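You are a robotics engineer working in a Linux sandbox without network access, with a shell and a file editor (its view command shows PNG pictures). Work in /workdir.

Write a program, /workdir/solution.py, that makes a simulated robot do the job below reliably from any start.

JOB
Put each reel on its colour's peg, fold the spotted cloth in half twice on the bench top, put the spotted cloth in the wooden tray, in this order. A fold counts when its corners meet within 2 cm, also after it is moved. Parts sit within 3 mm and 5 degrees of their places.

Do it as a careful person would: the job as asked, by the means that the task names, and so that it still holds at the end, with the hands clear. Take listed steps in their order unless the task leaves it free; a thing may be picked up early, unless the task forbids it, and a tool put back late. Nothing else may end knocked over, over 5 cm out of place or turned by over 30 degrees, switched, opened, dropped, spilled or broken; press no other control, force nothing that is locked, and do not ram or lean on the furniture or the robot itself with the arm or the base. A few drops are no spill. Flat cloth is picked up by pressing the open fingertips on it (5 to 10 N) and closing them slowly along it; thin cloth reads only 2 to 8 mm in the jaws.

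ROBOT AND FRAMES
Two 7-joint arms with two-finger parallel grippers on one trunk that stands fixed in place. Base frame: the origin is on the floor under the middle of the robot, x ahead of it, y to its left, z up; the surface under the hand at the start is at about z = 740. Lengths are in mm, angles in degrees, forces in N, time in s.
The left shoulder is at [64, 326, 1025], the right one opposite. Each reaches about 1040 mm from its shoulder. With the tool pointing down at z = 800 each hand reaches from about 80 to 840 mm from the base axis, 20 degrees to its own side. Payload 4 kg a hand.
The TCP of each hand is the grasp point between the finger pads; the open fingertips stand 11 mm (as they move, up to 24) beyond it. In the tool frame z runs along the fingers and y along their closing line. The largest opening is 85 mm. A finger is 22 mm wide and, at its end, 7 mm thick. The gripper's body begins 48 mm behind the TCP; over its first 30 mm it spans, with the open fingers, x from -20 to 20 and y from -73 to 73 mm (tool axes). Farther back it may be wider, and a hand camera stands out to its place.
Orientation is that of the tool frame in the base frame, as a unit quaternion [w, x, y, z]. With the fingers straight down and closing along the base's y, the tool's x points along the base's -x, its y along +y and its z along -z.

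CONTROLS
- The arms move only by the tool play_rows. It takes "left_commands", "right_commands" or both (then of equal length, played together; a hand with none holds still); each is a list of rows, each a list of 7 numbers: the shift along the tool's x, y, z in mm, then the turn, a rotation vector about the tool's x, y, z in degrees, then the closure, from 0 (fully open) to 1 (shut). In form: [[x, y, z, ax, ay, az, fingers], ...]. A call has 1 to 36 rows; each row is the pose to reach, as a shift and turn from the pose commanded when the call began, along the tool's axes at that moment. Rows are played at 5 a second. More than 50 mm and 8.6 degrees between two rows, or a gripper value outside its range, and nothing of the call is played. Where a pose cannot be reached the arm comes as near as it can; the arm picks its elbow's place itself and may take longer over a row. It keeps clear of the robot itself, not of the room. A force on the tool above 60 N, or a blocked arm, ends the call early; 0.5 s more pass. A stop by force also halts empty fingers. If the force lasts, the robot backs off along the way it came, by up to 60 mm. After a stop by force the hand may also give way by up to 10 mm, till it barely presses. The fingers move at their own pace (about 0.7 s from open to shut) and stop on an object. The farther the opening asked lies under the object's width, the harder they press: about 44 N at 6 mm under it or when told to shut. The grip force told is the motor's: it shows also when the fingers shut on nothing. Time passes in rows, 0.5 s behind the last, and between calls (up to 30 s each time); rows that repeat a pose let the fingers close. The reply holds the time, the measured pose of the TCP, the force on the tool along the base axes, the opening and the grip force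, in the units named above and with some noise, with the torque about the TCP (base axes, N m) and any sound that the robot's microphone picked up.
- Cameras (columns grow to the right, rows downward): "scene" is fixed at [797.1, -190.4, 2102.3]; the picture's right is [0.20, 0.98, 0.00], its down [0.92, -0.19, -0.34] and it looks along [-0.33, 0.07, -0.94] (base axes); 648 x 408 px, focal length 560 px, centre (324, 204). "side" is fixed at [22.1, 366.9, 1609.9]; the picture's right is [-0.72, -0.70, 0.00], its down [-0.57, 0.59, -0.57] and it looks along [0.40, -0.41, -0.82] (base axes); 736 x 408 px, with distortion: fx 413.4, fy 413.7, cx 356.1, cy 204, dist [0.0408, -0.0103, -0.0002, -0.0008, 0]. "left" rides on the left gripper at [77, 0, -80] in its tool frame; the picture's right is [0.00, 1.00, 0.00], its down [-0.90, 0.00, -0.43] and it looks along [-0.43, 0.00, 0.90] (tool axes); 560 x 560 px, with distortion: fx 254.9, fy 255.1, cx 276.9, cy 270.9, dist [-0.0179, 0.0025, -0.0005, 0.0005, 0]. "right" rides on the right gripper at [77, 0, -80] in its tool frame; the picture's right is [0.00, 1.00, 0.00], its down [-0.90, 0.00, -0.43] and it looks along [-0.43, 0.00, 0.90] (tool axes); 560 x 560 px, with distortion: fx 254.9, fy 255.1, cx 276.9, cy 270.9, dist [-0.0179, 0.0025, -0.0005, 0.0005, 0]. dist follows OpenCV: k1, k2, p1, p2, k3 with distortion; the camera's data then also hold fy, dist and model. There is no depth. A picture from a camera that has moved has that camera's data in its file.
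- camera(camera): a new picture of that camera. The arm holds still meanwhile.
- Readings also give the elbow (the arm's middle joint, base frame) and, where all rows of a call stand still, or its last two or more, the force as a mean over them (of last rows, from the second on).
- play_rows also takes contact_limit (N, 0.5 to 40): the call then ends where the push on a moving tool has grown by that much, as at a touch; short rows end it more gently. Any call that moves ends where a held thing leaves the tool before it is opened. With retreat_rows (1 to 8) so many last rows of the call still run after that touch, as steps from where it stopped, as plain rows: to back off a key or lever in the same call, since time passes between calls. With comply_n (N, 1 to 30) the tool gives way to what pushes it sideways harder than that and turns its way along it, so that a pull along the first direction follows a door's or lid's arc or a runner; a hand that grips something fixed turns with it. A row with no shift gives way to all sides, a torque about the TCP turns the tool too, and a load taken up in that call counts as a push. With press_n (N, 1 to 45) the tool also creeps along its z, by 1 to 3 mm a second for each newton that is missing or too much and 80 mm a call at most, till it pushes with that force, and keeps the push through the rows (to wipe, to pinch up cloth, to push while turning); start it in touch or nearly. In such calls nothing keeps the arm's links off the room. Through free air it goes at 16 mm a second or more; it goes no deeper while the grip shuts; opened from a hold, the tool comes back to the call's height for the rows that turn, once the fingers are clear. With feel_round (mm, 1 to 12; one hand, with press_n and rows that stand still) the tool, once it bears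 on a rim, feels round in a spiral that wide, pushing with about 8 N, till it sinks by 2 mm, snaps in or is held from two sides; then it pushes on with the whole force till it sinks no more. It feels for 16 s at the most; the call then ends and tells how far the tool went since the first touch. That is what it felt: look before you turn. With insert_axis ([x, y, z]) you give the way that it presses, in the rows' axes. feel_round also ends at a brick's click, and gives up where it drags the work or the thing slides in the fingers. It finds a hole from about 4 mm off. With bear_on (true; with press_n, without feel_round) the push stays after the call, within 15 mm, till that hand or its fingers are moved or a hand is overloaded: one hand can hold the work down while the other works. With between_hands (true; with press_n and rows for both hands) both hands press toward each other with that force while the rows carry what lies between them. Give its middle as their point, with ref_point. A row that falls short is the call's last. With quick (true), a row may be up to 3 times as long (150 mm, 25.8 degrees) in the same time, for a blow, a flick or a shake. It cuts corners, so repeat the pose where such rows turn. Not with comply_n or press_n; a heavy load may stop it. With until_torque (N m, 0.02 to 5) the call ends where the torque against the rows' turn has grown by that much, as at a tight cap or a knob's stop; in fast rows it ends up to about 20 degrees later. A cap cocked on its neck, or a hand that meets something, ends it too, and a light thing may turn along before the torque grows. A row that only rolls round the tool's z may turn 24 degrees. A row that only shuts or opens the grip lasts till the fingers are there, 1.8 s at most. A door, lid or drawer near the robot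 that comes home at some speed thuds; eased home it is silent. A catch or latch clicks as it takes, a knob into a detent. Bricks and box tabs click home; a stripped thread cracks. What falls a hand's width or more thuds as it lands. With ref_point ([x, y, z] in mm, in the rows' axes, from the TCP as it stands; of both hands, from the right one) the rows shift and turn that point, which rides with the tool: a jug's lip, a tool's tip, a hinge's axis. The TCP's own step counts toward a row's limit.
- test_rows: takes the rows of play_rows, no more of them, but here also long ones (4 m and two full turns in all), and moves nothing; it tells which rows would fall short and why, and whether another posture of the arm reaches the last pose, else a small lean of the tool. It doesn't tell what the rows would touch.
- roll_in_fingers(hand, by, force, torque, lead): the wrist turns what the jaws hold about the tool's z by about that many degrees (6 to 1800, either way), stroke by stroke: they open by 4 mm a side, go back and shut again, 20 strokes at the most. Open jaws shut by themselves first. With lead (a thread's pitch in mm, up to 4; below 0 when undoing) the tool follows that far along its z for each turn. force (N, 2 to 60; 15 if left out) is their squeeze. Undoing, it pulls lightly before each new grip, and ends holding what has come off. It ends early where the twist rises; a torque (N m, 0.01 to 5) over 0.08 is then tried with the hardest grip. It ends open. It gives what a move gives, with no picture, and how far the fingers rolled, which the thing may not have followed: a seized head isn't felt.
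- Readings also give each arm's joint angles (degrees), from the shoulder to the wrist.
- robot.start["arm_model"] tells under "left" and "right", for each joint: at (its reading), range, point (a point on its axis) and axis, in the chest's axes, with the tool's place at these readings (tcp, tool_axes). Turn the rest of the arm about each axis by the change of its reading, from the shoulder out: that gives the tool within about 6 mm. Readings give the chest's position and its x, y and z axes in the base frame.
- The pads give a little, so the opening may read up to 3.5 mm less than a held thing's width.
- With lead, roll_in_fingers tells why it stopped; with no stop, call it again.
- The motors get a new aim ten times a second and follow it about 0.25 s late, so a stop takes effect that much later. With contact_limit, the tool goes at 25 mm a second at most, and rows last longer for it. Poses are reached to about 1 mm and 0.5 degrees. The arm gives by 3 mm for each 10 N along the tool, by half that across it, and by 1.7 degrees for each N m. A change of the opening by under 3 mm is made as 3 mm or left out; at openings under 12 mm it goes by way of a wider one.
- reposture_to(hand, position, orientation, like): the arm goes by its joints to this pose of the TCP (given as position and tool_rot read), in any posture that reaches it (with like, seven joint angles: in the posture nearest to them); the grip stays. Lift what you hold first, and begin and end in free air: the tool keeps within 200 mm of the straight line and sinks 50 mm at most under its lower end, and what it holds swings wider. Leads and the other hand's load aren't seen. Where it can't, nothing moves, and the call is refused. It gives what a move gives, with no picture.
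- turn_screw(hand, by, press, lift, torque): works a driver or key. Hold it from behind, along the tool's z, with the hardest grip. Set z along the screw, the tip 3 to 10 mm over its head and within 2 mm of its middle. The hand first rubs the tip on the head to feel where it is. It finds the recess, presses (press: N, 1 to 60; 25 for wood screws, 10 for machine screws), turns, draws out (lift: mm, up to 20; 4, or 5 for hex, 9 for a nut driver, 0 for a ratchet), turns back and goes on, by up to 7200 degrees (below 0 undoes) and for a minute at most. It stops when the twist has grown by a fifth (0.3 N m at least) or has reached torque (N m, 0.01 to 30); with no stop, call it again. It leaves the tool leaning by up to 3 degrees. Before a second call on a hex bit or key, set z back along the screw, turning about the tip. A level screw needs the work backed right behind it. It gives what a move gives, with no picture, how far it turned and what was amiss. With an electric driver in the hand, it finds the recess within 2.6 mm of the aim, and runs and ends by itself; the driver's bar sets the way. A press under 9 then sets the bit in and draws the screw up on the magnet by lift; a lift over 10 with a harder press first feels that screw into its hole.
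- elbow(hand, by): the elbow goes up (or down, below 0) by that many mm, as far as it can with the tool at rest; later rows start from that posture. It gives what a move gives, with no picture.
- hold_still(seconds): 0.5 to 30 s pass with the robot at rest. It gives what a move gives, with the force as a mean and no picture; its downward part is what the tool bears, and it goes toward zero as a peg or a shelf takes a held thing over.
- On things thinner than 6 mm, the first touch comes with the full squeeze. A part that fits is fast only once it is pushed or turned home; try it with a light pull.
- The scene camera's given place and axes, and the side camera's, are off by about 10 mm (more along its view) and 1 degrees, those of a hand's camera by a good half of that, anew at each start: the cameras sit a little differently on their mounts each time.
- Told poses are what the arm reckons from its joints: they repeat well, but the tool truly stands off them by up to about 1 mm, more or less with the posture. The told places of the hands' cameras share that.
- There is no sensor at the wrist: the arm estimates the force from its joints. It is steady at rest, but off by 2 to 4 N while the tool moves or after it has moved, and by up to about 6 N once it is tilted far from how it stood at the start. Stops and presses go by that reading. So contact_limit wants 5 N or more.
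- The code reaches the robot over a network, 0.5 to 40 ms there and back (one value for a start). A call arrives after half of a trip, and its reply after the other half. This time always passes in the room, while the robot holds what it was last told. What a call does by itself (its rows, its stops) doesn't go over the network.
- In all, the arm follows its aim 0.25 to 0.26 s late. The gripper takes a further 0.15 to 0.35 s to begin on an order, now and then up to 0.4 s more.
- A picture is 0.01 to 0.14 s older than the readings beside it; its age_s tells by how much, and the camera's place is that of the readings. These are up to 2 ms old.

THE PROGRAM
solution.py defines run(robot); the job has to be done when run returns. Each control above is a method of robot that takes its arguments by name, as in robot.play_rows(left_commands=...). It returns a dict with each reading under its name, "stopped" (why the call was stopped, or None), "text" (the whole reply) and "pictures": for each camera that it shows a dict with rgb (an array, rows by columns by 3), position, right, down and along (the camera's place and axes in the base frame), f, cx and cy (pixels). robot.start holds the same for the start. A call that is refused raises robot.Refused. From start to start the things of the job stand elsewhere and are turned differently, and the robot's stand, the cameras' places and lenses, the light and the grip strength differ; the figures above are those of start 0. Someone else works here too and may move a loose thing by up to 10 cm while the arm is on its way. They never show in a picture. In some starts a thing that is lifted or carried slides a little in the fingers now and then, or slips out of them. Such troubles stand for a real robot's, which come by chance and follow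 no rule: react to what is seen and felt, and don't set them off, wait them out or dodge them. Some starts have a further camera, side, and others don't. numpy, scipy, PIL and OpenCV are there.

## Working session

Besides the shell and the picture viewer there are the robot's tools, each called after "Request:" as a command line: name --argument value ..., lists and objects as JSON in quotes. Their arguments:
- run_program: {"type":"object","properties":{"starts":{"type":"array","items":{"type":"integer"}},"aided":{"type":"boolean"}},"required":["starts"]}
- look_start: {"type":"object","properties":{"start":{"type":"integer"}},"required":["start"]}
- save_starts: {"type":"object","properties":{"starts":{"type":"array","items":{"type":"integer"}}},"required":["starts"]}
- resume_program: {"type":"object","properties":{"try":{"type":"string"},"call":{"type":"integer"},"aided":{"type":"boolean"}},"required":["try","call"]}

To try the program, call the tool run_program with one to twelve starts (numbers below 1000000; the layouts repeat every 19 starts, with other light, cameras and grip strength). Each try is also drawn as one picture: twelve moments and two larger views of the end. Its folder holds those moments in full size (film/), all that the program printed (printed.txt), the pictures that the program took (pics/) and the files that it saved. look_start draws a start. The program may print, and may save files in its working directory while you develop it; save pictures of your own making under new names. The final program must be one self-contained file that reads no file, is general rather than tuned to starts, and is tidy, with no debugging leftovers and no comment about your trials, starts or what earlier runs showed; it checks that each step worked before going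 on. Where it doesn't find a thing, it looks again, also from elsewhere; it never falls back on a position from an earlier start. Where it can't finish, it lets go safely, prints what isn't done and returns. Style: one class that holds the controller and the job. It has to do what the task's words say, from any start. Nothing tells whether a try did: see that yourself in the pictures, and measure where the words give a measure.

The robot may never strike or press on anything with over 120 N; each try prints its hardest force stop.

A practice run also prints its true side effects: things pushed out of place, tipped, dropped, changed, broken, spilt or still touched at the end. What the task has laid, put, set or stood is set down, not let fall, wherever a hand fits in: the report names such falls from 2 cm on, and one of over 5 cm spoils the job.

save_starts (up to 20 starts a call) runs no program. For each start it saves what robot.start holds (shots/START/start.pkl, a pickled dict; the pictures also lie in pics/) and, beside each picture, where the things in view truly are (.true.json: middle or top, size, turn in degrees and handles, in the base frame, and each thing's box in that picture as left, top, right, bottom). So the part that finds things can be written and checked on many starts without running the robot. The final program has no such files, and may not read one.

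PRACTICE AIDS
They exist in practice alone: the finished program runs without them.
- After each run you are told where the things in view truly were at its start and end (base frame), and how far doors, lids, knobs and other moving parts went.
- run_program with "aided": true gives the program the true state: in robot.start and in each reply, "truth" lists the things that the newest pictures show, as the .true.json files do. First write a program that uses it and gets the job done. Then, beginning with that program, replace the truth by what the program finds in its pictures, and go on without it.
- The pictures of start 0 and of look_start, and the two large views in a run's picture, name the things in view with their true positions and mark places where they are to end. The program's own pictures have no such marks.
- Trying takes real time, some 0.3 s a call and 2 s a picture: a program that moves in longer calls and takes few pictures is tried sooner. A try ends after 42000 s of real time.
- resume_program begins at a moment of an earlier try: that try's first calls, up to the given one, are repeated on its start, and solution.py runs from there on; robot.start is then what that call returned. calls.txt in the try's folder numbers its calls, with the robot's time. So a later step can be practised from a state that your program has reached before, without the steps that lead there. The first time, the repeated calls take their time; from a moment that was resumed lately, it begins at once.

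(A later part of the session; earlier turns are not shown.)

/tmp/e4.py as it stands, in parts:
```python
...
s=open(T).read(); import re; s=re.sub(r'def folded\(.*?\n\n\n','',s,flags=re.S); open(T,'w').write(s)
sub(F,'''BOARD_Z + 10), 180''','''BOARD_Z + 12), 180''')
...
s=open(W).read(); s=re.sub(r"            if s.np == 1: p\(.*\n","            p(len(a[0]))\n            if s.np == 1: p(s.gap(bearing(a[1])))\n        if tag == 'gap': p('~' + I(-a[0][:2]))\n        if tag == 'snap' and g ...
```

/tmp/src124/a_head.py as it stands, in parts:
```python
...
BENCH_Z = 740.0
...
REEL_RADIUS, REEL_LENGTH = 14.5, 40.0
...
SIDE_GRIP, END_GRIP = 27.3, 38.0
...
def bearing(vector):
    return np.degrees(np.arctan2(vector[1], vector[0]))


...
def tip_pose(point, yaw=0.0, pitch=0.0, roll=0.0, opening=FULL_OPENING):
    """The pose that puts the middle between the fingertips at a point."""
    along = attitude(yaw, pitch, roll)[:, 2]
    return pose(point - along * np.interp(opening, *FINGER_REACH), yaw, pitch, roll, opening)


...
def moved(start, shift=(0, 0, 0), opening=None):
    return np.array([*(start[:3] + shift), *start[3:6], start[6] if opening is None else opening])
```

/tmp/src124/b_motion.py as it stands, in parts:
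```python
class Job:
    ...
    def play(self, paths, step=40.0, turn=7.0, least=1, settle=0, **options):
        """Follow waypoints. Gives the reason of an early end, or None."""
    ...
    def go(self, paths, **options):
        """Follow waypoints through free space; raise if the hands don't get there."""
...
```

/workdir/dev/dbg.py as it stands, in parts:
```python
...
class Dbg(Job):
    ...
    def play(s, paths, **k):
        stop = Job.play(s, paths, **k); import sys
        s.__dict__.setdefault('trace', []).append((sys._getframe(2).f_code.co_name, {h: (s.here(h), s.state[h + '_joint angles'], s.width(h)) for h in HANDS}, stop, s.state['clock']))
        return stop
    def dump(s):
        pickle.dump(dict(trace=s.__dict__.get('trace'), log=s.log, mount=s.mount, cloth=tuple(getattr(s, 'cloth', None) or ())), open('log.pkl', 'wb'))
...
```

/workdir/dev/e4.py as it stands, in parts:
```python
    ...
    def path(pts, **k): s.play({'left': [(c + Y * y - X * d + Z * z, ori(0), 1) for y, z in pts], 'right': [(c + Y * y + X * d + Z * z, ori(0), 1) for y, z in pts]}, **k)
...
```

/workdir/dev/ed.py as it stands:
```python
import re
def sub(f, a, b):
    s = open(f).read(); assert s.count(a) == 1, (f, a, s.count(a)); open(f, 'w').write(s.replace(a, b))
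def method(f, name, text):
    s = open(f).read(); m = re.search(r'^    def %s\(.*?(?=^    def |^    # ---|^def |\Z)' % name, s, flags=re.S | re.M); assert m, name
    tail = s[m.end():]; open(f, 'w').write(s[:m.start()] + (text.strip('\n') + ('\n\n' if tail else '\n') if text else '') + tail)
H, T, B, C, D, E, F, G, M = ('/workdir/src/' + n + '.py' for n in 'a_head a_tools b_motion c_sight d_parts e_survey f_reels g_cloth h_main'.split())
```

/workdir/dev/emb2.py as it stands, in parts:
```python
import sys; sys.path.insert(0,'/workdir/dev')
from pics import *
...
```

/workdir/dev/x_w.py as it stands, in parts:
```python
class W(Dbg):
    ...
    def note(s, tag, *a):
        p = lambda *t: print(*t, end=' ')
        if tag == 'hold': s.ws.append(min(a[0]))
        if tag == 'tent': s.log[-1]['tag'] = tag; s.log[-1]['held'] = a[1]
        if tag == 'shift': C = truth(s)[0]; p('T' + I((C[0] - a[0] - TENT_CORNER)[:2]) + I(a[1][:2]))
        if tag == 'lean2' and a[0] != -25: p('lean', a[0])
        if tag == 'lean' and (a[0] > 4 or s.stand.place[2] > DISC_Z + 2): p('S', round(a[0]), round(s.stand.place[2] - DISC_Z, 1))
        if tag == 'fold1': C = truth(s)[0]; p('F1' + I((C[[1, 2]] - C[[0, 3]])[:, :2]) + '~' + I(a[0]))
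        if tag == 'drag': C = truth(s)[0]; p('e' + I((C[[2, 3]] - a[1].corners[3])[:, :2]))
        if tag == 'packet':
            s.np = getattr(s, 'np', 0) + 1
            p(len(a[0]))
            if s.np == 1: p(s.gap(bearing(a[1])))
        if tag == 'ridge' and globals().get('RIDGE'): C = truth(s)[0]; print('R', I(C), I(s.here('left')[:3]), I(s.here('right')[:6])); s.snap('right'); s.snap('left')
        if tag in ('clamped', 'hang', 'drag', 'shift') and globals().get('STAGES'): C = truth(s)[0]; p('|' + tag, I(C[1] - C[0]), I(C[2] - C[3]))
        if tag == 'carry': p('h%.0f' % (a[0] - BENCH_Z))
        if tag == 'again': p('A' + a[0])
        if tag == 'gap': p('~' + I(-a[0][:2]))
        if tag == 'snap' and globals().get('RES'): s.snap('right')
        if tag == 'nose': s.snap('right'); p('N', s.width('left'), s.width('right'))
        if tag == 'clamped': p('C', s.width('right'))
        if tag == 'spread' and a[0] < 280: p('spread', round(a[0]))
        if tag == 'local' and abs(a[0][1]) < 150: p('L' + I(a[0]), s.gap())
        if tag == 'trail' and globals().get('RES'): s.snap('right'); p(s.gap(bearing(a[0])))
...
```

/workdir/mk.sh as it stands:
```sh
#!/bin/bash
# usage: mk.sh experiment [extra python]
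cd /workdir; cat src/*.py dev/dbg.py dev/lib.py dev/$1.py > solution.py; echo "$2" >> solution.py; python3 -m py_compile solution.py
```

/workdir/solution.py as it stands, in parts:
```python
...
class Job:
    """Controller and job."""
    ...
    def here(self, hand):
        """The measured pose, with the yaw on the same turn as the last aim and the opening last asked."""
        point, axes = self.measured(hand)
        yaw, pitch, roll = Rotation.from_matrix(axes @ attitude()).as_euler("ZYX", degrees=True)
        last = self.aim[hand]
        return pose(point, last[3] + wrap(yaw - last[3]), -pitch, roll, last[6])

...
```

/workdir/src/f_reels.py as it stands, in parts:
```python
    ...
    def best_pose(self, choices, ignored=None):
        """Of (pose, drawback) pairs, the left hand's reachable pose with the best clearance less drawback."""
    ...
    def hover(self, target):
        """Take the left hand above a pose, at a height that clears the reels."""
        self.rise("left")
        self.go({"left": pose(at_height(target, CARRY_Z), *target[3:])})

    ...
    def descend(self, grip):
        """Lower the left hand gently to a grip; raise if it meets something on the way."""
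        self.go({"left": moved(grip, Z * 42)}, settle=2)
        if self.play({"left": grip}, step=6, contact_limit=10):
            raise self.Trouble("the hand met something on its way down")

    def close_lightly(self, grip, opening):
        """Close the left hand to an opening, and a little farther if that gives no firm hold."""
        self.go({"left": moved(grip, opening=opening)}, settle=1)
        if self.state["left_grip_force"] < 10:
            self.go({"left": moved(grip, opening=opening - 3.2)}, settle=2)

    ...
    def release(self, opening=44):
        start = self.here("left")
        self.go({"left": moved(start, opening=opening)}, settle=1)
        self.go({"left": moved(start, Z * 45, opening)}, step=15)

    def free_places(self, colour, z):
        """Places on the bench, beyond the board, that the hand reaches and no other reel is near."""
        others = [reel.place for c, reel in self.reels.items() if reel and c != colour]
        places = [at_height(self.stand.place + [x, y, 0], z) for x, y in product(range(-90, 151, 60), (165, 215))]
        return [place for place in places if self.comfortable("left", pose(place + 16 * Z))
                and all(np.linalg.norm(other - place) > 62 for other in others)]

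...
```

View /workdir/view/a.png

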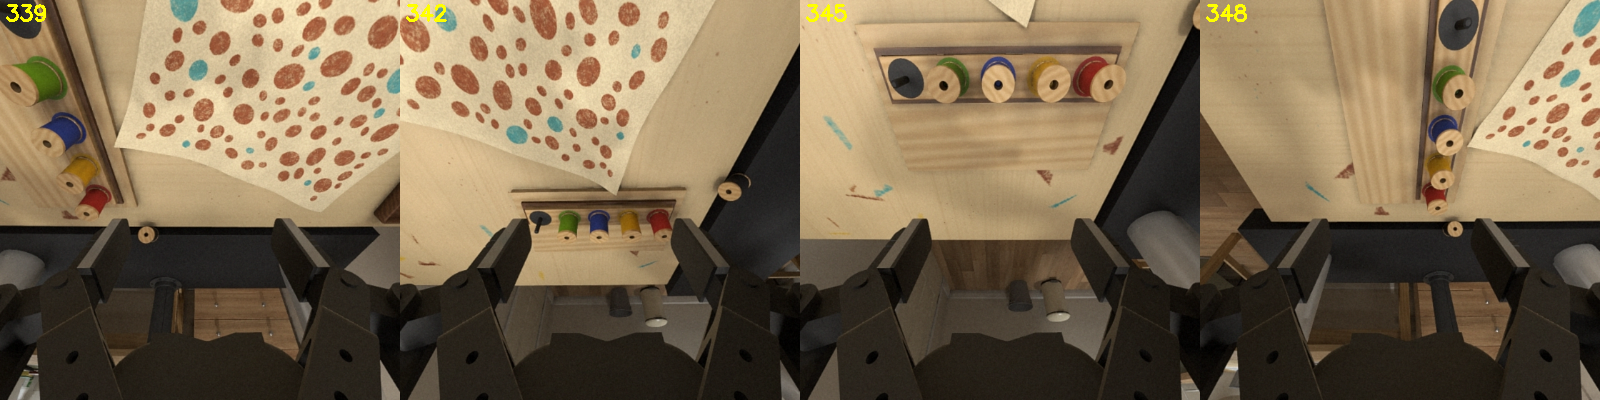

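```bash
cd /workdir; python3 - <<'EOF'
import sys; sys.path.insert(0,'dev')
from ed import *
method(F,'lay_clear','''
    def lay_clear(self, colour):
        """Take a lying reel by its ends, and lay it down where the fingers have room at its sides."""
        reel = self.reels[colour]
        yaws = (bearing(reel.turn.apply(Z)) + np.array([90, 270]) + 40) % 360 - 40
        grip = self.best_pose([(tip_pose(reel.place - 5 * Z, yaw, opening=54), 0) for yaw in yaws], colour)
        choices = [(tip_pose(place - 5 * Z, 180, opening=54), np.linalg.norm(place - reel.place) / 200)
                   for place in self.free_places(colour, BENCH_Z + REEL_RADIUS) if place[1] > self.stand.place[1] + 200]
        target = self.best_pose(choices, colour)
        self.hover(grip)
        self.descend(grip)
        self.close_lightly(grip, END_GRIP)
        target = moved(target, opening=self.aim["left"][6])
        self.hover(target)
        self.go({"left": moved(target, Z * 16)})
        self.play({"left": moved(target, Z * -6)}, step=2, contact_limit=6)
        self.release(54)
''')
EOF
for n in 168 185 188 172; do echo == $n; cat runs/124_start$n/printed.txt; wc -l < runs/124_start$n/calls.txt; tail -1 runs/124_start$n/calls.txt; grep -n "reposture" runs/124_start$n/calls.txt | tr '\n' ';'; echo; done
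```

```text
== 168
Trying again: a move ended early (out of reach).
Done.
457
457 656.3 s camera
3:3 6.0 s reposture_to;6:6 11.6 s reposture_to;75:75 87.0 s reposture_to;239:239 324.9 s reposture_to;330:330 472.5 s reposture_to;
== 185
Trying again: the blue reel slipped out of the fingers.
Trying again: the blue reel slipped out of the fingers.
Trying again: a move ended early (out of reach).
Trying again: a move ended early (out of reach).
Done.
507
507 701.1 s camera
3:3 5.8 s reposture_to;6:6 12.7 s reposture_to;227:227 294.3 s reposture_to;
== 188
Trying again: no room for the hand.
Trying again: no room for the hand.
Done.
448
448 613.0 s camera
3:3 4.7 s reposture_to;6:6 11.3 s reposture_to;303:303 393.6 s reposture_to;
== 172
Trying again: the green reel does not go onto its peg.
Done.
458
458 616.0 s camera
3:3 5.8 s reposture_to;6:6 23.4 s reposture_to;310:310 391.2 s reposture_to;
```

```bash
cd /workdir; cat >> dev/dbg.py <<'EOF'
import traceback as _tb
class _Trouble(Job.Trouble):
    def __init__(e, msg):
        Exception.__init__(e, msg + ' @' + '>'.join(f.name for f in _tb.extract_stack()[:-1] if f.filename.endswith('solution.py') and f.name not in ('run', 'work', 'place_reels', 'put_reels', '<module>')))
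Job.Trouble = _Trouble
EOF
python3 - <<'EOF'
import sys; sys.path.insert(0,'/workdir/dev')
from ed import *
sub('/workdir/dev/dbg.py',"""        stop = Job.play(s, paths, **k); import sys
""","""        stop = Job.play(s, paths, **k); import sys
        if stop == 'out of reach': print('OOR', {h: (s.here(h), s.aim[h], s.state[h + '_joint angles']) for h in paths}, [l[:160] for l in s.state['text'].split('\\n') if 'reach' in l])
""")
sub('/workdir/dev/x_w.py',"        if tag == 'carry': p('h%.0f' % (a[0] - BENCH_Z))\n","")
EOF
./mk.sh x_w "REELS=1; HALT=0"
```

```text
(no output)
```

Request:
run_program --starts '[168,185,178,188,156,190,191,193,195,199,200,204]' --aided true

```text
start 168: the program ran to its end; ended at 719 s after 545 calls; force stops 0; side effects: none; picture: runs/127_start168/film.png
truly, at the start (base frame, mm): red waxed thread reel middle [348.0, 177.0, 769.0], turned -172.0 degrees; yellow waxed thread reel middle [552.0, 195.0, 769.0], turned -90.0 degrees; blue waxed thread reel middle [261.0, 112.0, 754.0], turned -81.0 degrees; green waxed thread reel middle [359.0, 271.0, 754.0], turned -21.0 degrees; black waxed thread reel middle [427.0, 198.0, 769.0], turned 152.0 degrees; spotted cloth middle [478.0, -113.0, 741.0], its own corners [[398.0, 112.0, 750.0], [274.0, -221.0, 741.0], [552.0, -334.0, 741.0], [675.0, 7.0, 742.0]], 100% lying open; bench top top [635.0, -205.0, 740.0], turned -90.0 degrees; sewing tray top [408.0, -497.0, 745.0], turned -89.0 degrees; reel stand middle [435.0, 105.0, 775.0], turned -90.0 degrees; reel board middle [435.0, 150.0, 747.0], turned -90.0 degrees; wooden tray middle [408.0, -497.0, 752.0], turned -89.0 degrees
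truly, at the end (base frame, mm): red waxed thread reel middle [338.0, 113.0, 783.0], turned -162.0 degrees; yellow waxed thread reel middle [388.0, 113.0, 783.0], turned -90.0 degrees; blue waxed thread reel middle [436.0, 113.0, 783.0], turned -133.0 degrees; green waxed thread reel middle [485.0, 113.0, 783.0], turned 45.0 degrees; black waxed thread reel middle [535.0, 113.0, 783.0], turned 75.0 degrees; spotted cloth middle [406.0, -501.0, 750.0], its own corners [[325.0, -420.0, 749.0], [330.0, -433.0, 752.0], [320.0, -424.0, 746.0], [327.0, -425.0, 748.0]], 28% lying open; bench top top [635.0, -205.0, 740.0], turned -90.0 degrees; sewing tray top [408.0, -497.0, 745.0], turned -89.0 degrees; wooden tray middle [408.0, -497.0, 752.0], turned -89.0 degrees; reel stand middle [437.0, 113.0, 771.0], turned -90.0 degrees; reel board middle [436.0, 152.0, 747.0], turned -90.0 degrees; teal t-shirt middle [629.0, -696.0, 772.0], its own corners (two of the hem, then the upper outer ends) [[542.0, -703.0, 742.0], [614.0, -691.0, 741.0], [674.0, -794.0, 741.0], [570.0, -620.0, 741.0]], the middle of its top edge [716.0, -719.0, 742.0], 21% lying open
S 11 2.7 Ul S 9 1.9 Trying again: the black reel slipped out of the fingers @put_reel>set_on_peg>carry_reel.
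Trying again: the black reel does not go onto its peg @put_reel>set_on_peg.
Ablue Ul F1[[8,3],[9,-7]]~[-1,-10] T[-1,1][0,0] C 2.4 e[[-2,-4],[-1,3]] 23 G14[[-12,-5],[-12,-5],[-10,1]] ~[-8,0] 24 Ur 24 N 3.2 3.6 22 L[4,-8] G15[[-5,13],[-10,9],[-3,8]] Done.
wmin 2.4

start 185: the program ran to its end; ended at 464 s after 338 calls; force stops 0; side effects: none; picture: runs/127_start185/film.png
truly, at the start (base frame, mm): red waxed thread reel middle [488.0, 164.0, 769.0], turned 33.0 degrees; yellow waxed thread reel middle [603.0, 145.0, 769.0], turned -90.0 degrees; blue waxed thread reel middle [302.0, 131.0, 755.0], turned -88.0 degrees; green waxed thread reel middle [426.0, 145.0, 769.0], turned -90.0 degrees; black waxed thread reel middle [544.0, 145.0, 769.0], turned -90.0 degrees; spotted cloth middle [497.0, -232.0, 742.0], its own corners [[409.0, -6.0, 741.0], [297.0, -350.0, 741.0], [575.0, -438.0, 752.0], [691.0, -107.0, 742.0]], 100% lying open; bench top top [685.0, -255.0, 740.0], turned -90.0 degrees; sewing tray top [494.0, -515.0, 745.0], turned -84.0 degrees; reel board middle [485.0, 100.0, 747.0], turned -90.0 degrees; reel stand middle [485.0, 60.0, 771.0], turned -90.0 degrees; wooden tray middle [494.0, -515.0, 752.0], turned -84.0 degrees
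truly, at the end (base frame, mm): red waxed thread reel middle [386.0, 60.0, 783.0], turned 33.0 degrees; yellow waxed thread reel middle [435.0, 59.0, 783.0], turned -90.0 degrees; blue waxed thread reel middle [484.0, 59.0, 783.0], turned -74.0 degrees; green waxed thread reel middle [533.0, 60.0, 783.0], turned -91.0 degrees; black waxed thread reel middle [583.0, 60.0, 783.0], turned -91.0 degrees; spotted cloth middle [495.0, -525.0, 749.0], its own corners [[410.0, -443.0, 749.0], [412.0, -456.0, 752.0], [415.0, -447.0, 746.0], [421.0, -447.0, 748.0]], 27% lying open; bench top top [685.0, -255.0, 740.0], turned -90.0 degrees; sewing tray top [494.0, -515.0, 745.0], turned -84.0 degrees; wooden tray middle [494.0, -515.0, 752.0], turned -84.0 degrees; reel stand middle [485.0, 60.0, 771.0], turned -90.0 degrees; reel board middle [485.0, 100.0, 747.0], turned -90.0 degrees; teal t-shirt middle [679.0, -746.0, 772.0], its own corners (two of the hem, then the upper outer ends) [[592.0, -753.0, 742.0], [664.0, -741.0, 741.0], [724.0, -844.0, 741.0], [620.0, -670.0, 741.0]], the middle of its top edge [766.0, -769.0, 742.0], 21% lying open
Ul F1[[5,3],[5,-6]]~[1,-3] T[1,2][-1,1] C 2.5 e[[2,0],[1,5]] 25 G12[[-11,-5],[-10,1],[-10,6]] ~[-5,2] 23 24 N 2.9 3.2 24 L[1,-13] G13[[-2,13],[3,9],[9,9]] Done.
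wmin 2.5

start 178: the program ran to its end; ended at 538 s after 383 calls; force stops 0; side effects: none; picture: runs/127_start178/film.png
truly, at the start (base frame, mm): red waxed thread reel middle [440.0, 265.0, 754.0], turned -6.0 degrees; yellow waxed thread reel middle [528.0, 189.0, 769.0], turned -165.0 degrees; blue waxed thread reel middle [279.0, 239.0, 760.0], turned 156.0 degrees; green waxed thread reel middle [381.0, 263.0, 754.0], turned 176.0 degrees; black waxed thread reel middle [426.0, 162.0, 769.0], turned 82.0 degrees; spotted cloth middle [489.0, -204.0, 744.0], its own corners [[398.0, 21.0, 741.0], [292.0, -326.0, 742.0], [571.0, -411.0, 746.0], [681.0, -77.0, 742.0]], 100% lying open; bench top top [635.0, -205.0, 740.0], turned -90.0 degrees; sewing tray top [470.0, -455.0, 745.0], turned -87.0 degrees; reel board middle [435.0, 150.0, 747.0], turned -90.0 degrees; reel stand middle [435.0, 110.0, 771.0], turned -90.0 degrees; wooden tray middle [470.0, -455.0, 752.0], turned -87.0 degrees
truly, at the end (base frame, mm): red waxed thread reel middle [336.0, 111.0, 783.0], turned -55.0 degrees; yellow waxed thread reel middle [385.0, 111.0, 783.0], turned -165.0 degrees; blue waxed thread reel middle [434.0, 111.0, 783.0], turned 156.0 degrees; green waxed thread reel middle [483.0, 111.0, 783.0], turned 126.0 degrees; black waxed thread reel middle [532.0, 111.0, 783.0], turned 3.0 degrees; spotted cloth middle [458.0, -441.0, 749.0], its own corners [[369.0, -373.0, 750.0], [372.0, -388.0, 752.0], [363.0, -369.0, 746.0], [370.0, -369.0, 749.0]], 29% lying open; bench top top [635.0, -205.0, 740.0], turned -90.0 degrees; sewing tray top [470.0, -455.0, 745.0], turned -87.0 degrees; wooden tray middle [470.0, -455.0, 752.0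], turned -87.0 degrees; reel stand middle [434.0, 111.0, 771.0], turned -90.0 degrees; reel board middle [435.0, 150.0, 747.0], turned -90.0 degrees; teal t-shirt middle [629.0, -696.0, 772.0], its own corners (two of the hem, then the upper outer ends) [[541.0, -704.0, 742.0], [614.0, -691.0, 741.0], [674.0, -794.0, 741.0], [570.0, -620.0, 741.0]], the middle of its top edge [716.0, -719.0, 742.0], 21% lying open
Ablack Trying again: the black reel is not where it was seen @put_reel>pick>reach_for.
Ul F1[[6,3],[6,-9]]~[7,5] T[2,-2][2,0] C 2.2 e[[0,-9],[-1,-2]] 23 G14[[-13,-3],[-8,-9],[-8,-3]] ~[-7,-4] 24 Ur 24 N 2.2 4.1 23 L[-3,9] G22[[-3,15],[-9,19],[-2,19]] Done.
wmin 2.2

start 188: the program ran to its end; ended at 508 s after 366 calls; force stops 0; side effects: none; picture: runs/127_start188/film.png
truly, at the start (base frame, mm): red waxed thread reel middle [691.0, 1.0, 760.0], turned 29.0 degrees; yellow waxed thread reel middle [698.0, 137.0, 754.0], turned 93.0 degrees; blue waxed thread reel middle [401.0, 176.0, 769.0], turned -104.0 degrees; green waxed thread reel middle [451.0, 117.0, 769.0], turned 136.0 degrees; black waxed thread reel middle [468.0, 211.0, 754.0], turned 176.0 degrees; spotted cloth middle [559.0, -215.0, 741.0], its own corners [[484.0, 15.0, 750.0], [351.0, -320.0, 741.0], [628.0, -437.0, 741.0], [759.0, -101.0, 742.0]], 100% lying open; bench top top [735.0, -255.0, 740.0], turned -90.0 degrees; sewing tray top [507.0, -560.0, 745.0], turned -88.0 degrees; reel stand middle [535.0, 60.0, 771.0], turned -90.0 degrees; reel board middle [535.0, 100.0, 747.0], turned -90.0 degrees; wooden tray middle [507.0, -560.0, 752.0], turned -88.0 degrees
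truly, at the end (base frame, mm): red waxed thread reel middle [437.0, 60.0, 783.0], turned 29.0 degrees; yellow waxed thread reel middle [487.0, 60.0, 783.0], turned 54.0 degrees; blue waxed thread reel middle [535.0, 61.0, 783.0], turned -104.0 degrees; green waxed thread reel middle [584.0, 61.0, 783.0], turned -155.0 degrees; black waxed thread reel middle [633.0, 61.0, 783.0], turned 95.0 degrees; spotted cloth middle [504.0, -559.0, 750.0], its own corners [[419.0, -478.0, 749.0], [425.0, -488.0, 752.0], [418.0, -485.0, 746.0], [424.0, -484.0, 747.0]], 27% lying open; bench top top [735.0, -255.0, 740.0], turned -90.0 degrees; sewing tray top [507.0, -560.0, 745.0], turned -88.0 degrees; wooden tray middle [507.0, -560.0, 752.0], turned -88.0 degrees; reel stand middle [535.0, 60.0, 771.0], turned -90.0 degrees; reel board middle [535.0, 100.0, 747.0], turned -90.0 degrees; teal t-shirt middle [729.0, -746.0, 772.0], its own corners (two of the hem, then the upper outer ends) [[641.0, -754.0, 742.0], [714.0, -741.0, 741.0], [774.0, -844.0, 741.0], [670.0, -670.0, 741.0]], the middle of its top edge [816.0, -769.0, 742.0], 21% lying open
Ablack Ul F1[[6,3],[6,-9]]~[3,0] T[1,1][0,1] C 2.3 e[[3,-5],[2,2]] 25 G12[[-11,-5],[-9,-5],[-9,1]] ~[-4,0] 24 24 N 2.9 3.2 22 L[1,-2] G12[[-6,10],[-7,3],[-1,4]] Done.
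wmin 2.3

start 156: the program ran to its end; ended at 597 s after 419 calls; force stops 0; side effects: none; picture: runs/127_start156/film.png
truly, at the start (base frame, mm): red waxed thread reel middle [382.0, 173.0, 769.0], turned 170.0 degrees; yellow waxed thread reel middle [562.0, 138.0, 754.0], turned 92.0 degrees; blue waxed thread reel middle [313.0, 222.0, 754.0], turned 1.0 degrees; green waxed thread reel middle [332.0, 139.0, 769.0], turned 77.0 degrees; black waxed thread reel middle [225.0, 161.0, 760.0], turned 166.0 degrees; spotted cloth middle [420.0, -163.0, 741.0], its own corners [[348.0, 64.0, 750.0], [211.0, -265.0, 741.0], [486.0, -387.0, 741.0], [620.0, -51.0, 742.0]], 100% lying open; bench top top [585.0, -255.0, 740.0], turned -90.0 degrees; sewing tray top [352.0, -515.0, 745.0], turned -89.0 degrees; reel board middle [385.0, 100.0, 747.0], turned -90.0 degrees; reel stand middle [385.0, 57.0, 775.0], turned -89.0 degrees; wooden tray middle [352.0, -515.0, 752.0], turned -89.0 degrees
truly, at the end (base frame, mm): red waxed thread reel middle [288.0, 63.0, 783.0], turned 172.0 degrees; yellow waxed thread reel middle [337.0, 64.0, 783.0], turned 46.0 degrees; blue waxed thread reel middle [386.0, 64.0, 783.0], turned 82.0 degrees; green waxed thread reel middle [435.0, 65.0, 783.0], turned 119.0 degrees; black waxed thread reel middle [484.0, 66.0, 783.0], turned 166.0 degrees; spotted cloth middle [346.0, -512.0, 750.0], its own corners [[252.0, -443.0, 748.0], [259.0, -458.0, 752.0], [252.0, -451.0, 746.0], [257.0, -446.0, 747.0]], 28% lying open; bench top top [585.0, -255.0, 740.0], turned -90.0 degrees; sewing tray top [352.0, -515.0, 745.0], turned -89.0 degrees; wooden tray middle [352.0, -515.0, 752.0], turned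 -89.0 degrees; reel stand middle [386.0, 64.0, 771.0], turned -89.0 degrees; reel board middle [385.0, 103.0, 747.0], turned -89.0 degrees; teal t-shirt middle [579.0, -746.0, 772.0], its own corners (two of the hem, then the upper outer ends) [[492.0, -753.0, 742.0], [564.0, -741.0, 741.0], [624.0, -844.0, 741.0], [520.0, -670.0, 741.0]], the middle of its top edge [666.0, -769.0, 742.0], 21% lying open
S 11 3.0 S 9 1.9 OOR {'left': (array([489.1, 229.2, 832. ,  -0.3, -53.5,  -0.7,  44. ]), array([488.6, 229.3, 852. ,   0.2, -53.9,   0.1,  44. ]), [3.1, 73.8, -16.7, 42.4, 3.3, 117.3, 164.2])} ['left hand out of reach, approached as far as the arm can: row 1 (row 1: joint 6 at its end (1 is at the shoulder); short by 20.0 mm and 0.0 degrees)']
Trying again: a move ended early (out of reach) @put_reel>pick>reach_for>hover>rise>go.
OOR {'left': (array([490.2, 229. , 838.6,  -0. , -53.2,  -0.3,  44. ]), array([489.1, 229.2, 852. ,  -0.3, -53.5,  -0.7,  44. ]), [3.2, 73.0, -16.8, 42.5, 3.4, 117.5, 163.8])} ['left hand out of reach, approached as far as the arm can: row 1 (row 1: joint 6 at its end (1 is at the shoulder); short by 13.0 mm and 0.0 degrees)']
Trying again: a move ended early (out of reach) @survey_reels>survey_stand>views_around>look_down>look_at>travel>rise>go.
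OOR {'left': (array([491.1, 228.7, 846.7,  -0.4, -52.8,  -0.8,  44. ]), array([490.2, 229. , 852. ,  -0. , -53.2,  -0.3,  44. ]), [3.0, 72.2, -17.0, 42.6, 3.2, 117.9, 163.9])} ['left hand out of reach, approached as far as the arm can: row 1 (row 1: joint 6 at its end (1 is at the shoulder); short by 6.0 mm and 1.0 degrees)']
Trying again: a move ended early (out of reach) @survey_reels>survey_stand>views_around>look_down>look_at>travel>rise>go.
Trying again: no room for the hand @put_reel>pick>reach_for>grip_for>best_pose.
Ul F1[[8,2],[4,-5]]~[0,-15] T[-2,3][-3,2] C 2.5 e[[4,-4],[0,2]] 24 G13[[-11,-3],[-9,-2],[-12,4]] ~[-7,3] 24 Ur 24 N 2.9 4.0 24 L[-2,0] G17[[-7,15],[-7,7],[-2,12]] Done.
wmin 2.5

start 190: the program ran to its end; ended at 481 s after 340 calls; force stops 0; side effects: none; picture: runs/127_start190/film.png
truly, at the start (base frame, mm): red waxed thread reel middle [431.0, 271.0, 769.0], turned -25.0 degrees; yellow waxed thread reel middle [553.0, 245.0, 769.0], turned -90.0 degrees; blue waxed thread reel middle [354.0, 322.0, 754.0], turned 174.0 degrees; green waxed thread reel middle [299.0, 238.0, 769.0], turned -101.0 degrees; black waxed thread reel middle [426.0, 216.0, 769.0], turned -104.0 degrees; spotted cloth middle [501.0, -94.0, 741.0], its own corners [[370.0, 112.0, 741.0], [327.0, -248.0, 741.0], [624.0, -292.0, 741.0], [667.0, 68.0, 742.0]], 100% lying open; bench top top [635.0, -155.0, 740.0], turned -90.0 degrees; sewing tray top [391.0, -423.0, 745.0], turned -95.0 degrees; reel board middle [435.0, 200.0, 747.0], turned -90.0 degrees; reel stand middle [435.0, 160.0, 771.0], turned -90.0 degrees
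truly, at the end (base frame, mm): red waxed thread reel middle [338.0, 161.0, 783.0], turned -24.0 degrees; yellow waxed thread reel middle [387.0, 161.0, 783.0], turned -90.0 degrees; blue waxed thread reel middle [436.0, 161.0, 783.0], turned 126.0 degrees; green waxed thread reel middle [485.0, 161.0, 783.0], turned -101.0 degrees; black waxed thread reel middle [533.0, 161.0, 783.0], turned -34.0 degrees; spotted cloth middle [389.0, -430.0, 749.0], its own corners [[317.0, -336.0, 749.0], [317.0, -350.0, 752.0], [319.0, -342.0, 746.0], [324.0, -343.0, 748.0]], 27% lying open; bench top top [635.0, -155.0, 740.0], turned -90.0 degrees; sewing tray top [391.0, -423.0, 745.0], turned -95.0 degrees; wooden tray middle [391.0, -423.0, 752.0], turned -95.0 degrees; reel stand middle [435.0, 161.0, 771.0], turned -90.0 degrees; reel board middle [436.0, 200.0, 747.0], turned -90.0 degrees; teal t-shirt middle [629.0, -646.0, 772.0], its own corners (two of the hem, then the upper outer ends) [[541.0, -654.0, 742.0], [614.0, -641.0, 741.0], [674.0, -744.0, 741.0], [570.0, -570.0, 741.0]], the middle of its top edge [716.0, -669.0, 742.0], 21% lying open
OOR {'left': (array([ 436.7,  349.5, 1000.5,   71.3,    0.2,   -0.1,   85. ]), array([412.5, 334.6, 999.7,  90. ,   0. ,   0. ,  85. ]), [42.1, 69.2, 126.5, 103.0, -58.0, 117.3, -175.4])} ['left hand out of reach, approached as far as the arm can: row 11 (row 11: joint 6, 7 at its end (1 is at the shoulder); short by 7.0 mm and 5.0 degrees)']
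Ul F1[[8,2],[7,-4]]~[4,-4] T[-2,3][-2,2] C 2.3 e[[0,-3],[0,1]] 25 G12[[-11,-4],[-8,-2],[-8,2]] ~[-4,2] Ur 25 24 N 2.9 3.2 24 L[0,-8] G14[[0,14],[2,8],[7,7]] Done.
wmin 2.0

start 191: the program ran to its end; ended at 632 s after 478 calls; force stops 0; side effects: none; picture: runs/127_start191/film.png
truly, at the start (base frame, mm): red waxed thread reel middle [313.0, 4.0, 754.0], turned -89.0 degrees; yellow waxed thread reel middle [478.0, 118.0, 769.0], turned -160.0 degrees; blue waxed thread reel middle [329.0, 127.0, 760.0], turned -171.0 degrees; green waxed thread reel middle [423.0, 154.0, 764.0], turned 129.0 degrees; black waxed thread reel middle [534.0, 74.0, 769.0], turned -113.0 degrees; spotted cloth middle [568.0, -244.0, 741.0], its own corners [[479.0, -20.0, 757.0], [368.0, -361.0, 741.0], [650.0, -462.0, 741.0], [761.0, -118.0, 742.0]], 100% lying open; bench top top [685.0, -305.0, 740.0], turned -90.0 degrees; sewing tray top [491.0, -572.0, 745.0], turned -90.0 degrees; reel board middle [485.0, 50.0, 747.0], turned -90.0 degrees; reel stand middle [485.0, 10.0, 771.0], turned -90.0 degrees; wooden tray middle [491.0, -572.0, 752.0], turned -90.0 degrees
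truly, at the end (base frame, mm): red waxed thread reel middle [387.0, 10.0, 783.0], turned -15.0 degrees; yellow waxed thread reel middle [435.0, 10.0, 783.0], turned -164.0 degrees; blue waxed thread reel middle [485.0, 10.0, 783.0], turned -171.0 degrees; green waxed thread reel middle [534.0, 10.0, 783.0], turned -165.0 degrees; black waxed thread reel middle [583.0, 10.0, 783.0], turned -74.0 degrees; spotted cloth middle [491.0, -571.0, 750.0], its own corners [[411.0, -484.0, 749.0], [415.0, -496.0, 752.0], [414.0, -491.0, 746.0], [419.0, -490.0, 748.0]], 27% lying open; bench top top [685.0, -305.0, 740.0], turned -90.0 degrees; sewing tray top [491.0, -572.0, 745.0], turned -90.0 degrees; wooden tray middle [491.0, -572.0, 752.0], turned -90.0 degrees; reel stand middle [485.0, 10.0, 771.0], turned -90.0 degrees; reel board middle [485.0, 50.0, 747.0], turned -90.0 degrees; teal t-shirt middle [679.0, -796.0, 772.0], its own corners (two of the hem, then the upper outer ends) [[592.0, -803.0, 742.0], [664.0, -791.0, 741.0], [725.0, -894.0, 741.0], [620.0, -720.0, 741.0]], the middle of its top edge [766.0, -819.0, 742.0], 21% lying open
Agreen Trying again: the green reel does not go onto its peg @put_reel>set_on_peg.
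Ul F1[[6,4],[6,-6]]~[4,0] T[-1,3][0,2] C 2.5 e[[-1,-3],[-1,2]] 25 G14[[-13,-4],[-10,-2],[-9,2]] ~[-6,1] 24 23 N 2.8 3.5 22 L[2,-3] G13[[-4,12],[-1,5],[4,6]] Done.
wmin 2.5

start 193: the program ran to its end; ended at 510 s after 354 calls; force stops 0; side effects: none; picture: runs/127_start193/film.png
truly, at the start (base frame, mm): red waxed thread reel middle [385.0, 145.0, 769.0], turned -90.0 degrees; yellow waxed thread reel middle [543.0, 57.0, 760.0], turned -76.0 degrees; blue waxed thread reel middle [217.0, 138.0, 754.0], turned -93.0 degrees; green waxed thread reel middle [313.0, 200.0, 760.0], turned -44.0 degrees; black waxed thread reel middle [444.0, 145.0, 769.0], turned -90.0 degrees; spotted cloth middle [462.0, -204.0, 741.0], its own corners [[321.0, -5.0, 741.0], [295.0, -366.0, 741.0], [594.0, -396.0, 741.0], [620.0, -35.0, 742.0]], 100% lying open; bench top top [585.0, -255.0, 740.0], turned -90.0 degrees; sewing tray top [384.0, -513.0, 745.0], turned -85.0 degrees; reel stand middle [385.0, 60.0, 771.0], turned -90.0 degrees; reel board middle [385.0, 100.0, 747.0], turned -90.0 degrees; wooden tray middle [384.0, -513.0, 752.0], turned -85.0 degrees
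truly, at the end (base frame, mm): red waxed thread reel middle [286.0, 61.0, 783.0], turned -89.0 degrees; yellow waxed thread reel middle [335.0, 61.0, 783.0], turned -75.0 degrees; blue waxed thread reel middle [384.0, 60.0, 783.0], turned 7.0 degrees; green waxed thread reel middle [434.0, 61.0, 783.0], turned -44.0 degrees; black waxed thread reel middle [482.0, 61.0, 783.0], turned -90.0 degrees; spotted cloth middle [378.0, -524.0, 749.0], its own corners [[289.0, -447.0, 749.0], [293.0, -458.0, 752.0], [291.0, -453.0, 746.0], [299.0, -451.0, 748.0]], 27% lying open; bench top top [585.0, -255.0, 740.0], turned -90.0 degrees; sewing tray top [384.0, -513.0, 745.0], turned -85.0 degrees; wooden tray middle [384.0, -513.0, 752.0], turned -85.0 degrees; reel stand middle [385.0, 61.0, 771.0], turned -90.0 degrees; reel board middle [384.0, 100.0, 747.0], turned -90.0 degrees; teal t-shirt middle [579.0, -746.0, 772.0], its own corners (two of the hem, then the upper outer ends) [[492.0, -753.0, 742.0], [564.0, -741.0, 741.0], [624.0, -844.0, 741.0], [520.0, -670.0, 741.0]], the middle of its top edge [666.0, -769.0, 742.0], 21% lying open
Ul F1[[5,2],[6,-5]]~[9,2] T[-1,2][0,3] C 2.4 e[[2,-8],[-1,0]] 25 G11[[-9,-6],[-5,-6],[-7,2]] ~[-8,2] 25 Ur 23 N 2.4 3.6 22 L[-2,-10] G12[[-4,11],[-2,5],[6,7]] Done.
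wmin 2.0

start 195: the program ran to its end; ended at 548 s after 362 calls; force stops 0; side effects: none; picture: runs/127_start195/film.png
truly, at the start (base frame, mm): red waxed thread reel middle [266.0, 134.0, 769.0], turned -95.0 degrees; yellow waxed thread reel middle [543.0, 94.0, 760.0], turned 155.0 degrees; blue waxed thread reel middle [252.0, 218.0, 755.0], turned -180.0 degrees; green waxed thread reel middle [361.0, 220.0, 754.0], turned -11.0 degrees; black waxed thread reel middle [444.0, 145.0, 769.0], turned -90.0 degrees; spotted cloth middle [450.0, -199.0, 741.0], its own corners [[318.0, 7.0, 741.0], [276.0, -354.0, 741.0], [573.0, -397.0, 741.0], [615.0, -37.0, 742.0]], 100% lying open; bench top top [585.0, -255.0, 740.0], turned -90.0 degrees; sewing tray top [329.0, -539.0, 745.0], turned -91.0 degrees; reel board middle [385.0, 100.0, 747.0], turned -90.0 degrees; reel stand middle [385.0, 60.0, 771.0], turned -90.0 degrees; wooden tray middle [329.0, -539.0, 752.0], turned -91.0 degrees
truly, at the end (base frame, mm): red waxed thread reel middle [287.0, 61.0, 783.0], turned -96.0 degrees; yellow waxed thread reel middle [336.0, 60.0, 783.0], turned 156.0 degrees; blue waxed thread reel middle [385.0, 60.0, 783.0], turned -177.0 degrees; green waxed thread reel middle [434.0, 60.0, 783.0], turned -5.0 degrees; black waxed thread reel middle [483.0, 61.0, 783.0], turned -90.0 degrees; spotted cloth middle [333.0, -537.0, 749.0], its own corners [[255.0, -446.0, 749.0], [257.0, -460.0, 752.0], [259.0, -456.0, 746.0], [261.0, -455.0, 747.0]], 27% lying open; bench top top [585.0, -255.0, 740.0], turned -90.0 degrees; sewing tray top [329.0, -539.0, 745.0], turned -91.0 degrees; wooden tray middle [329.0, -539.0, 752.0], turned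 -91.0 degrees; reel stand middle [385.0, 60.0, 771.0], turned -90.0 degrees; reel board middle [385.0, 100.0, 747.0], turned -90.0 degrees; teal t-shirt middle [579.0, -746.0, 772.0], its own corners (two of the hem, then the upper outer ends) [[492.0, -753.0, 742.0], [564.0, -741.0, 741.0], [624.0, -844.0, 741.0], [520.0, -670.0, 741.0]], the middle of its top edge [666.0, -769.0, 742.0], 21% lying open
Ul OOR {'left': (array([406.4, 317.4, 994.1, 103.8,   1. ,   0. ,  85. ]), array([408.8, 335.4, 999.7,  90. ,   0. ,   0. ,  85. ]), [-38.0, 72.2, -125.2, 105.8, -119.8, -117.4, 175.5])} ['left hand out of reach, approached as far as the arm can: row 2 (row 2: joint 6, 7 at its end (1 is at the shoulder); short by 9.0 mm and 7.0 degrees)']
Ul F1[[10,-1],[11,0]]~[3,33] T[5,0][5,1] C 2.3 e[[0,-1],[1,1]] 25 G12[[-11,-3],[-7,2],[-7,4]] ~[-3,3] 25 Ur 25 N 2.3 3.5 23 L[3,3] G14[[-2,14],[2,4],[4,5]] Done.
wmin 2.0

start 199: the program ran to its end; ended at 432 s after 315 calls; force stops 0; side effects: none; picture: runs/127_start199/film.png
truly, at the start (base frame, mm): red waxed thread reel middle [490.0, 263.0, 769.0], turned 51.0 degrees; yellow waxed thread reel middle [606.0, 226.0, 769.0], turned -14.0 degrees; blue waxed thread reel middle [352.0, 268.0, 769.0], turned 127.0 degrees; green waxed thread reel middle [426.0, 245.0, 769.0], turned -90.0 degrees; black waxed thread reel middle [544.0, 245.0, 769.0], turned -90.0 degrees; spotted cloth middle [543.0, -102.0, 742.0], its own corners [[418.0, 106.0, 741.0], [366.0, -253.0, 741.0], [648.0, -301.0, 753.0], [713.0, 54.0, 742.0]], 100% lying open; bench top top [685.0, -155.0, 740.0], turned -90.0 degrees; sewing tray top [520.0, -401.0, 745.0], turned -80.0 degrees; reel board middle [485.0,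 200.0, 747.0], turned -90.0 degrees; reel stand middle [485.0, 160.0, 771.0], turned -90.0 degrees; wooden tray middle [520.0, -401.0, 752.0], turned -80.0 degrees
truly, at the end (base frame, mm): red waxed thread reel middle [387.0, 159.0, 783.0], turned 50.0 degrees; yellow waxed thread reel middle [436.0, 159.0, 783.0], turned -4.0 degrees; blue waxed thread reel middle [485.0, 159.0, 783.0], turned 128.0 degrees; green waxed thread reel middle [534.0, 160.0, 783.0], turned -90.0 degrees; black waxed thread reel middle [583.0, 160.0, 783.0], turned -91.0 degrees; spotted cloth middle [519.0, -406.0, 749.0], its own corners [[423.0, -337.0, 749.0], [429.0, -349.0, 752.0], [427.0, -342.0, 746.0], [432.0, -341.0, 748.0]], 27% lying open; bench top top [685.0, -155.0, 740.0], turned -90.0 degrees; sewing tray top [520.0, -401.0, 745.0], turned -80.0 degrees; wooden tray middle [520.0, -401.0, 752.0], turned -80.0 degrees; reel stand middle [485.0, 160.0, 771.0], turned -90.0 degrees; reel board middle [485.0, 200.0, 747.0], turned -90.0 degrees; teal t-shirt middle [679.0, -646.0, 772.0], its own corners (two of the hem, then the upper outer ends) [[592.0, -653.0, 742.0], [664.0, -641.0, 741.0], [724.0, -744.0, 741.0], [620.0, -570.0, 741.0]], the middle of its top edge [766.0, -669.0, 742.0], 21% lying open
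Ul F1[[5,3],[5,-6]]~[-2,-5] T[0,2][-2,2] C 2.3 e[[1,-2],[1,2]] 25 G12[[-11,-5],[-9,-1],[-9,3]] ~[-5,3] 25 25 N 3.2 3.6 24 L[2,-5] G14[[-6,12],[-2,7],[3,8]] Done.
wmin 2.3

start 200: the program ran to its end; ended at 592 s after 404 calls; force stops 0; side effects: none; picture: runs/127_start200/film.png
truly, at the start (base frame, mm): red waxed thread reel middle [391.0, 276.0, 754.0], turned -5.0 degrees; yellow waxed thread reel middle [325.0, 230.0, 769.0], turned -177.0 degrees; blue waxed thread reel middle [235.0, 246.0, 760.0], turned 47.0 degrees; green waxed thread reel middle [544.0, 140.0, 760.0], turned -27.0 degrees; black waxed thread reel middle [471.0, 189.0, 769.0], turned -109.0 degrees; spotted cloth middle [441.0, -107.0, 741.0], its own corners [[332.0, 105.0, 754.0], [253.0, -240.0, 741.0], [543.0, -316.0, 741.0], [621.0, 38.0, 742.0]], 100% lying open; bench top top [585.0, -205.0, 740.0], turned -90.0 degrees; sewing tray top [332.0, -463.0, 745.0], turned -89.0 degrees; reel stand middle [384.0, 134.0, 769.0], turned 91.0 degrees; reel board middle [385.0, 150.0, 747.0], turned -90.0 degrees
truly, at the end (base frame, mm): red waxed thread reel middle [292.0, 118.0, 783.0], turned 6.0 degrees; yellow waxed thread reel middle [341.0, 117.0, 783.0], turned -177.0 degrees; blue waxed thread reel middle [389.0, 117.0, 783.0], turned 55.0 degrees; green waxed thread reel middle [438.0, 118.0, 783.0], turned -27.0 degrees; black waxed thread reel middle [488.0, 117.0, 783.0], turned -109.0 degrees; spotted cloth middle [334.0, -472.0, 750.0], its own corners [[257.0, -386.0, 749.0], [258.0, -399.0, 752.0], [259.0, -387.0, 746.0], [263.0, -389.0, 748.0]], 27% lying open; bench top top [585.0, -205.0, 740.0], turned -90.0 degrees; sewing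 tray top [332.0, -463.0, 745.0], turned -89.0 degrees; wooden tray middle [332.0, -463.0, 752.0], turned -89.0 degrees; reel stand middle [390.0, 117.0, 771.0], turned -90.0 degrees; reel board middle [389.0, 157.0, 747.0], turned -90.0 degrees; teal t-shirt middle [579.0, -696.0, 772.0], its own corners (two of the hem, then the upper outer ends) [[491.0, -704.0, 742.0], [564.0, -691.0, 741.0], [624.0, -794.0, 741.0], [520.0, -620.0, 741.0]], the middle of its top edge [666.0, -719.0, 742.0], 21% lying open
S 91 5.0 Ul S 90 4.9 S 0 4.6 Ul F1[[6,1],[8,-6]]~[0,-9] T[0,2][-1,1] C 2.3 e[[-2,-3],[0,1]] 24 G15[[-13,-2],[-14,-1],[-12,3]] ~[-8,1] Ur 24 Ur 24 N 2.9 3.9 22 L[-1,-10] G13[[-1,13],[1,12],[5,10]] Done.
wmin 2.3

start 204: the program ran to its end; ended at 501 s after 373 calls; force stops 0; side effects: none; picture: runs/127_start204/film.png
truly, at the start (base frame, mm): red waxed thread reel middle [488.0, 164.0, 769.0], turned 33.0 degrees; yellow waxed thread reel middle [603.0, 145.0, 769.0], turned -90.0 degrees; blue waxed thread reel middle [302.0, 131.0, 755.0], turned -88.0 degrees; green waxed thread reel middle [426.0, 145.0, 769.0], turned -90.0 degrees; black waxed thread reel middle [544.0, 145.0, 769.0], turned -90.0 degrees; spotted cloth middle [497.0, -232.0, 742.0], its own corners [[409.0, -6.0, 741.0], [297.0, -350.0, 741.0], [575.0, -438.0, 752.0], [691.0, -107.0, 742.0]], 100% lying open; bench top top [685.0, -255.0, 740.0], turned -90.0 degrees; sewing tray top [494.0, -515.0, 745.0], turned -84.0 degrees; reel stand middle [485.0, 60.0, 771.0], turned -90.0 degrees; reel board middle [485.0, 100.0, 747.0], turned -90.0 degrees; wooden tray middle [494.0, -515.0, 752.0], turned -84.0 degrees
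truly, at the end (base frame, mm): red waxed thread reel middle [387.0, 60.0, 783.0], turned 37.0 degrees; yellow waxed thread reel middle [436.0, 61.0, 783.0], turned -80.0 degrees; blue waxed thread reel middle [485.0, 61.0, 783.0], turned -135.0 degrees; green waxed thread reel middle [533.0, 61.0, 783.0], turned -64.0 degrees; black waxed thread reel middle [583.0, 61.0, 783.0], turned -90.0 degrees; spotted cloth middle [488.0, -514.0, 749.0], its own corners [[399.0, -435.0, 749.0], [404.0, -447.0, 752.0], [403.0, -440.0, 746.0], [409.0, -439.0, 748.0]], 27% lying open; bench top top [685.0, -255.0, 740.0], turned -90.0 degrees; sewing tray top [494.0, -515.0, 745.0], turned -84.0 degrees; wooden tray middle [494.0, -515.0, 752.0], turned -84.0 degrees; reel stand middle [485.0, 61.0, 771.0], turned -90.0 degrees; reel board middle [485.0, 100.0, 747.0], turned -90.0 degrees; teal t-shirt middle [679.0, -746.0, 772.0], its own corners (two of the hem, then the upper outer ends) [[592.0, -753.0, 742.0], [664.0, -741.0, 741.0], [724.0, -844.0, 741.0], [620.0, -670.0, 741.0]], the middle of its top edge [766.0, -769.0, 742.0], 21% lying open
Ablue Trying again: the green reel slipped out of the fingers @put_reel>set_on_peg>carry_reel.
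Ul F1[[4,5],[5,-7]]~[-2,-10] T[-1,3][-2,3] C 2.4 e[[1,-3],[0,3]] 25 G13[[-12,-3],[-9,0],[-10,6]] ~[-7,3] 24 24 N 2.9 5.1 22 L[-3,-1] G13[[-5,12],[-1,7],[5,8]] Done.
wmin 2.4
```

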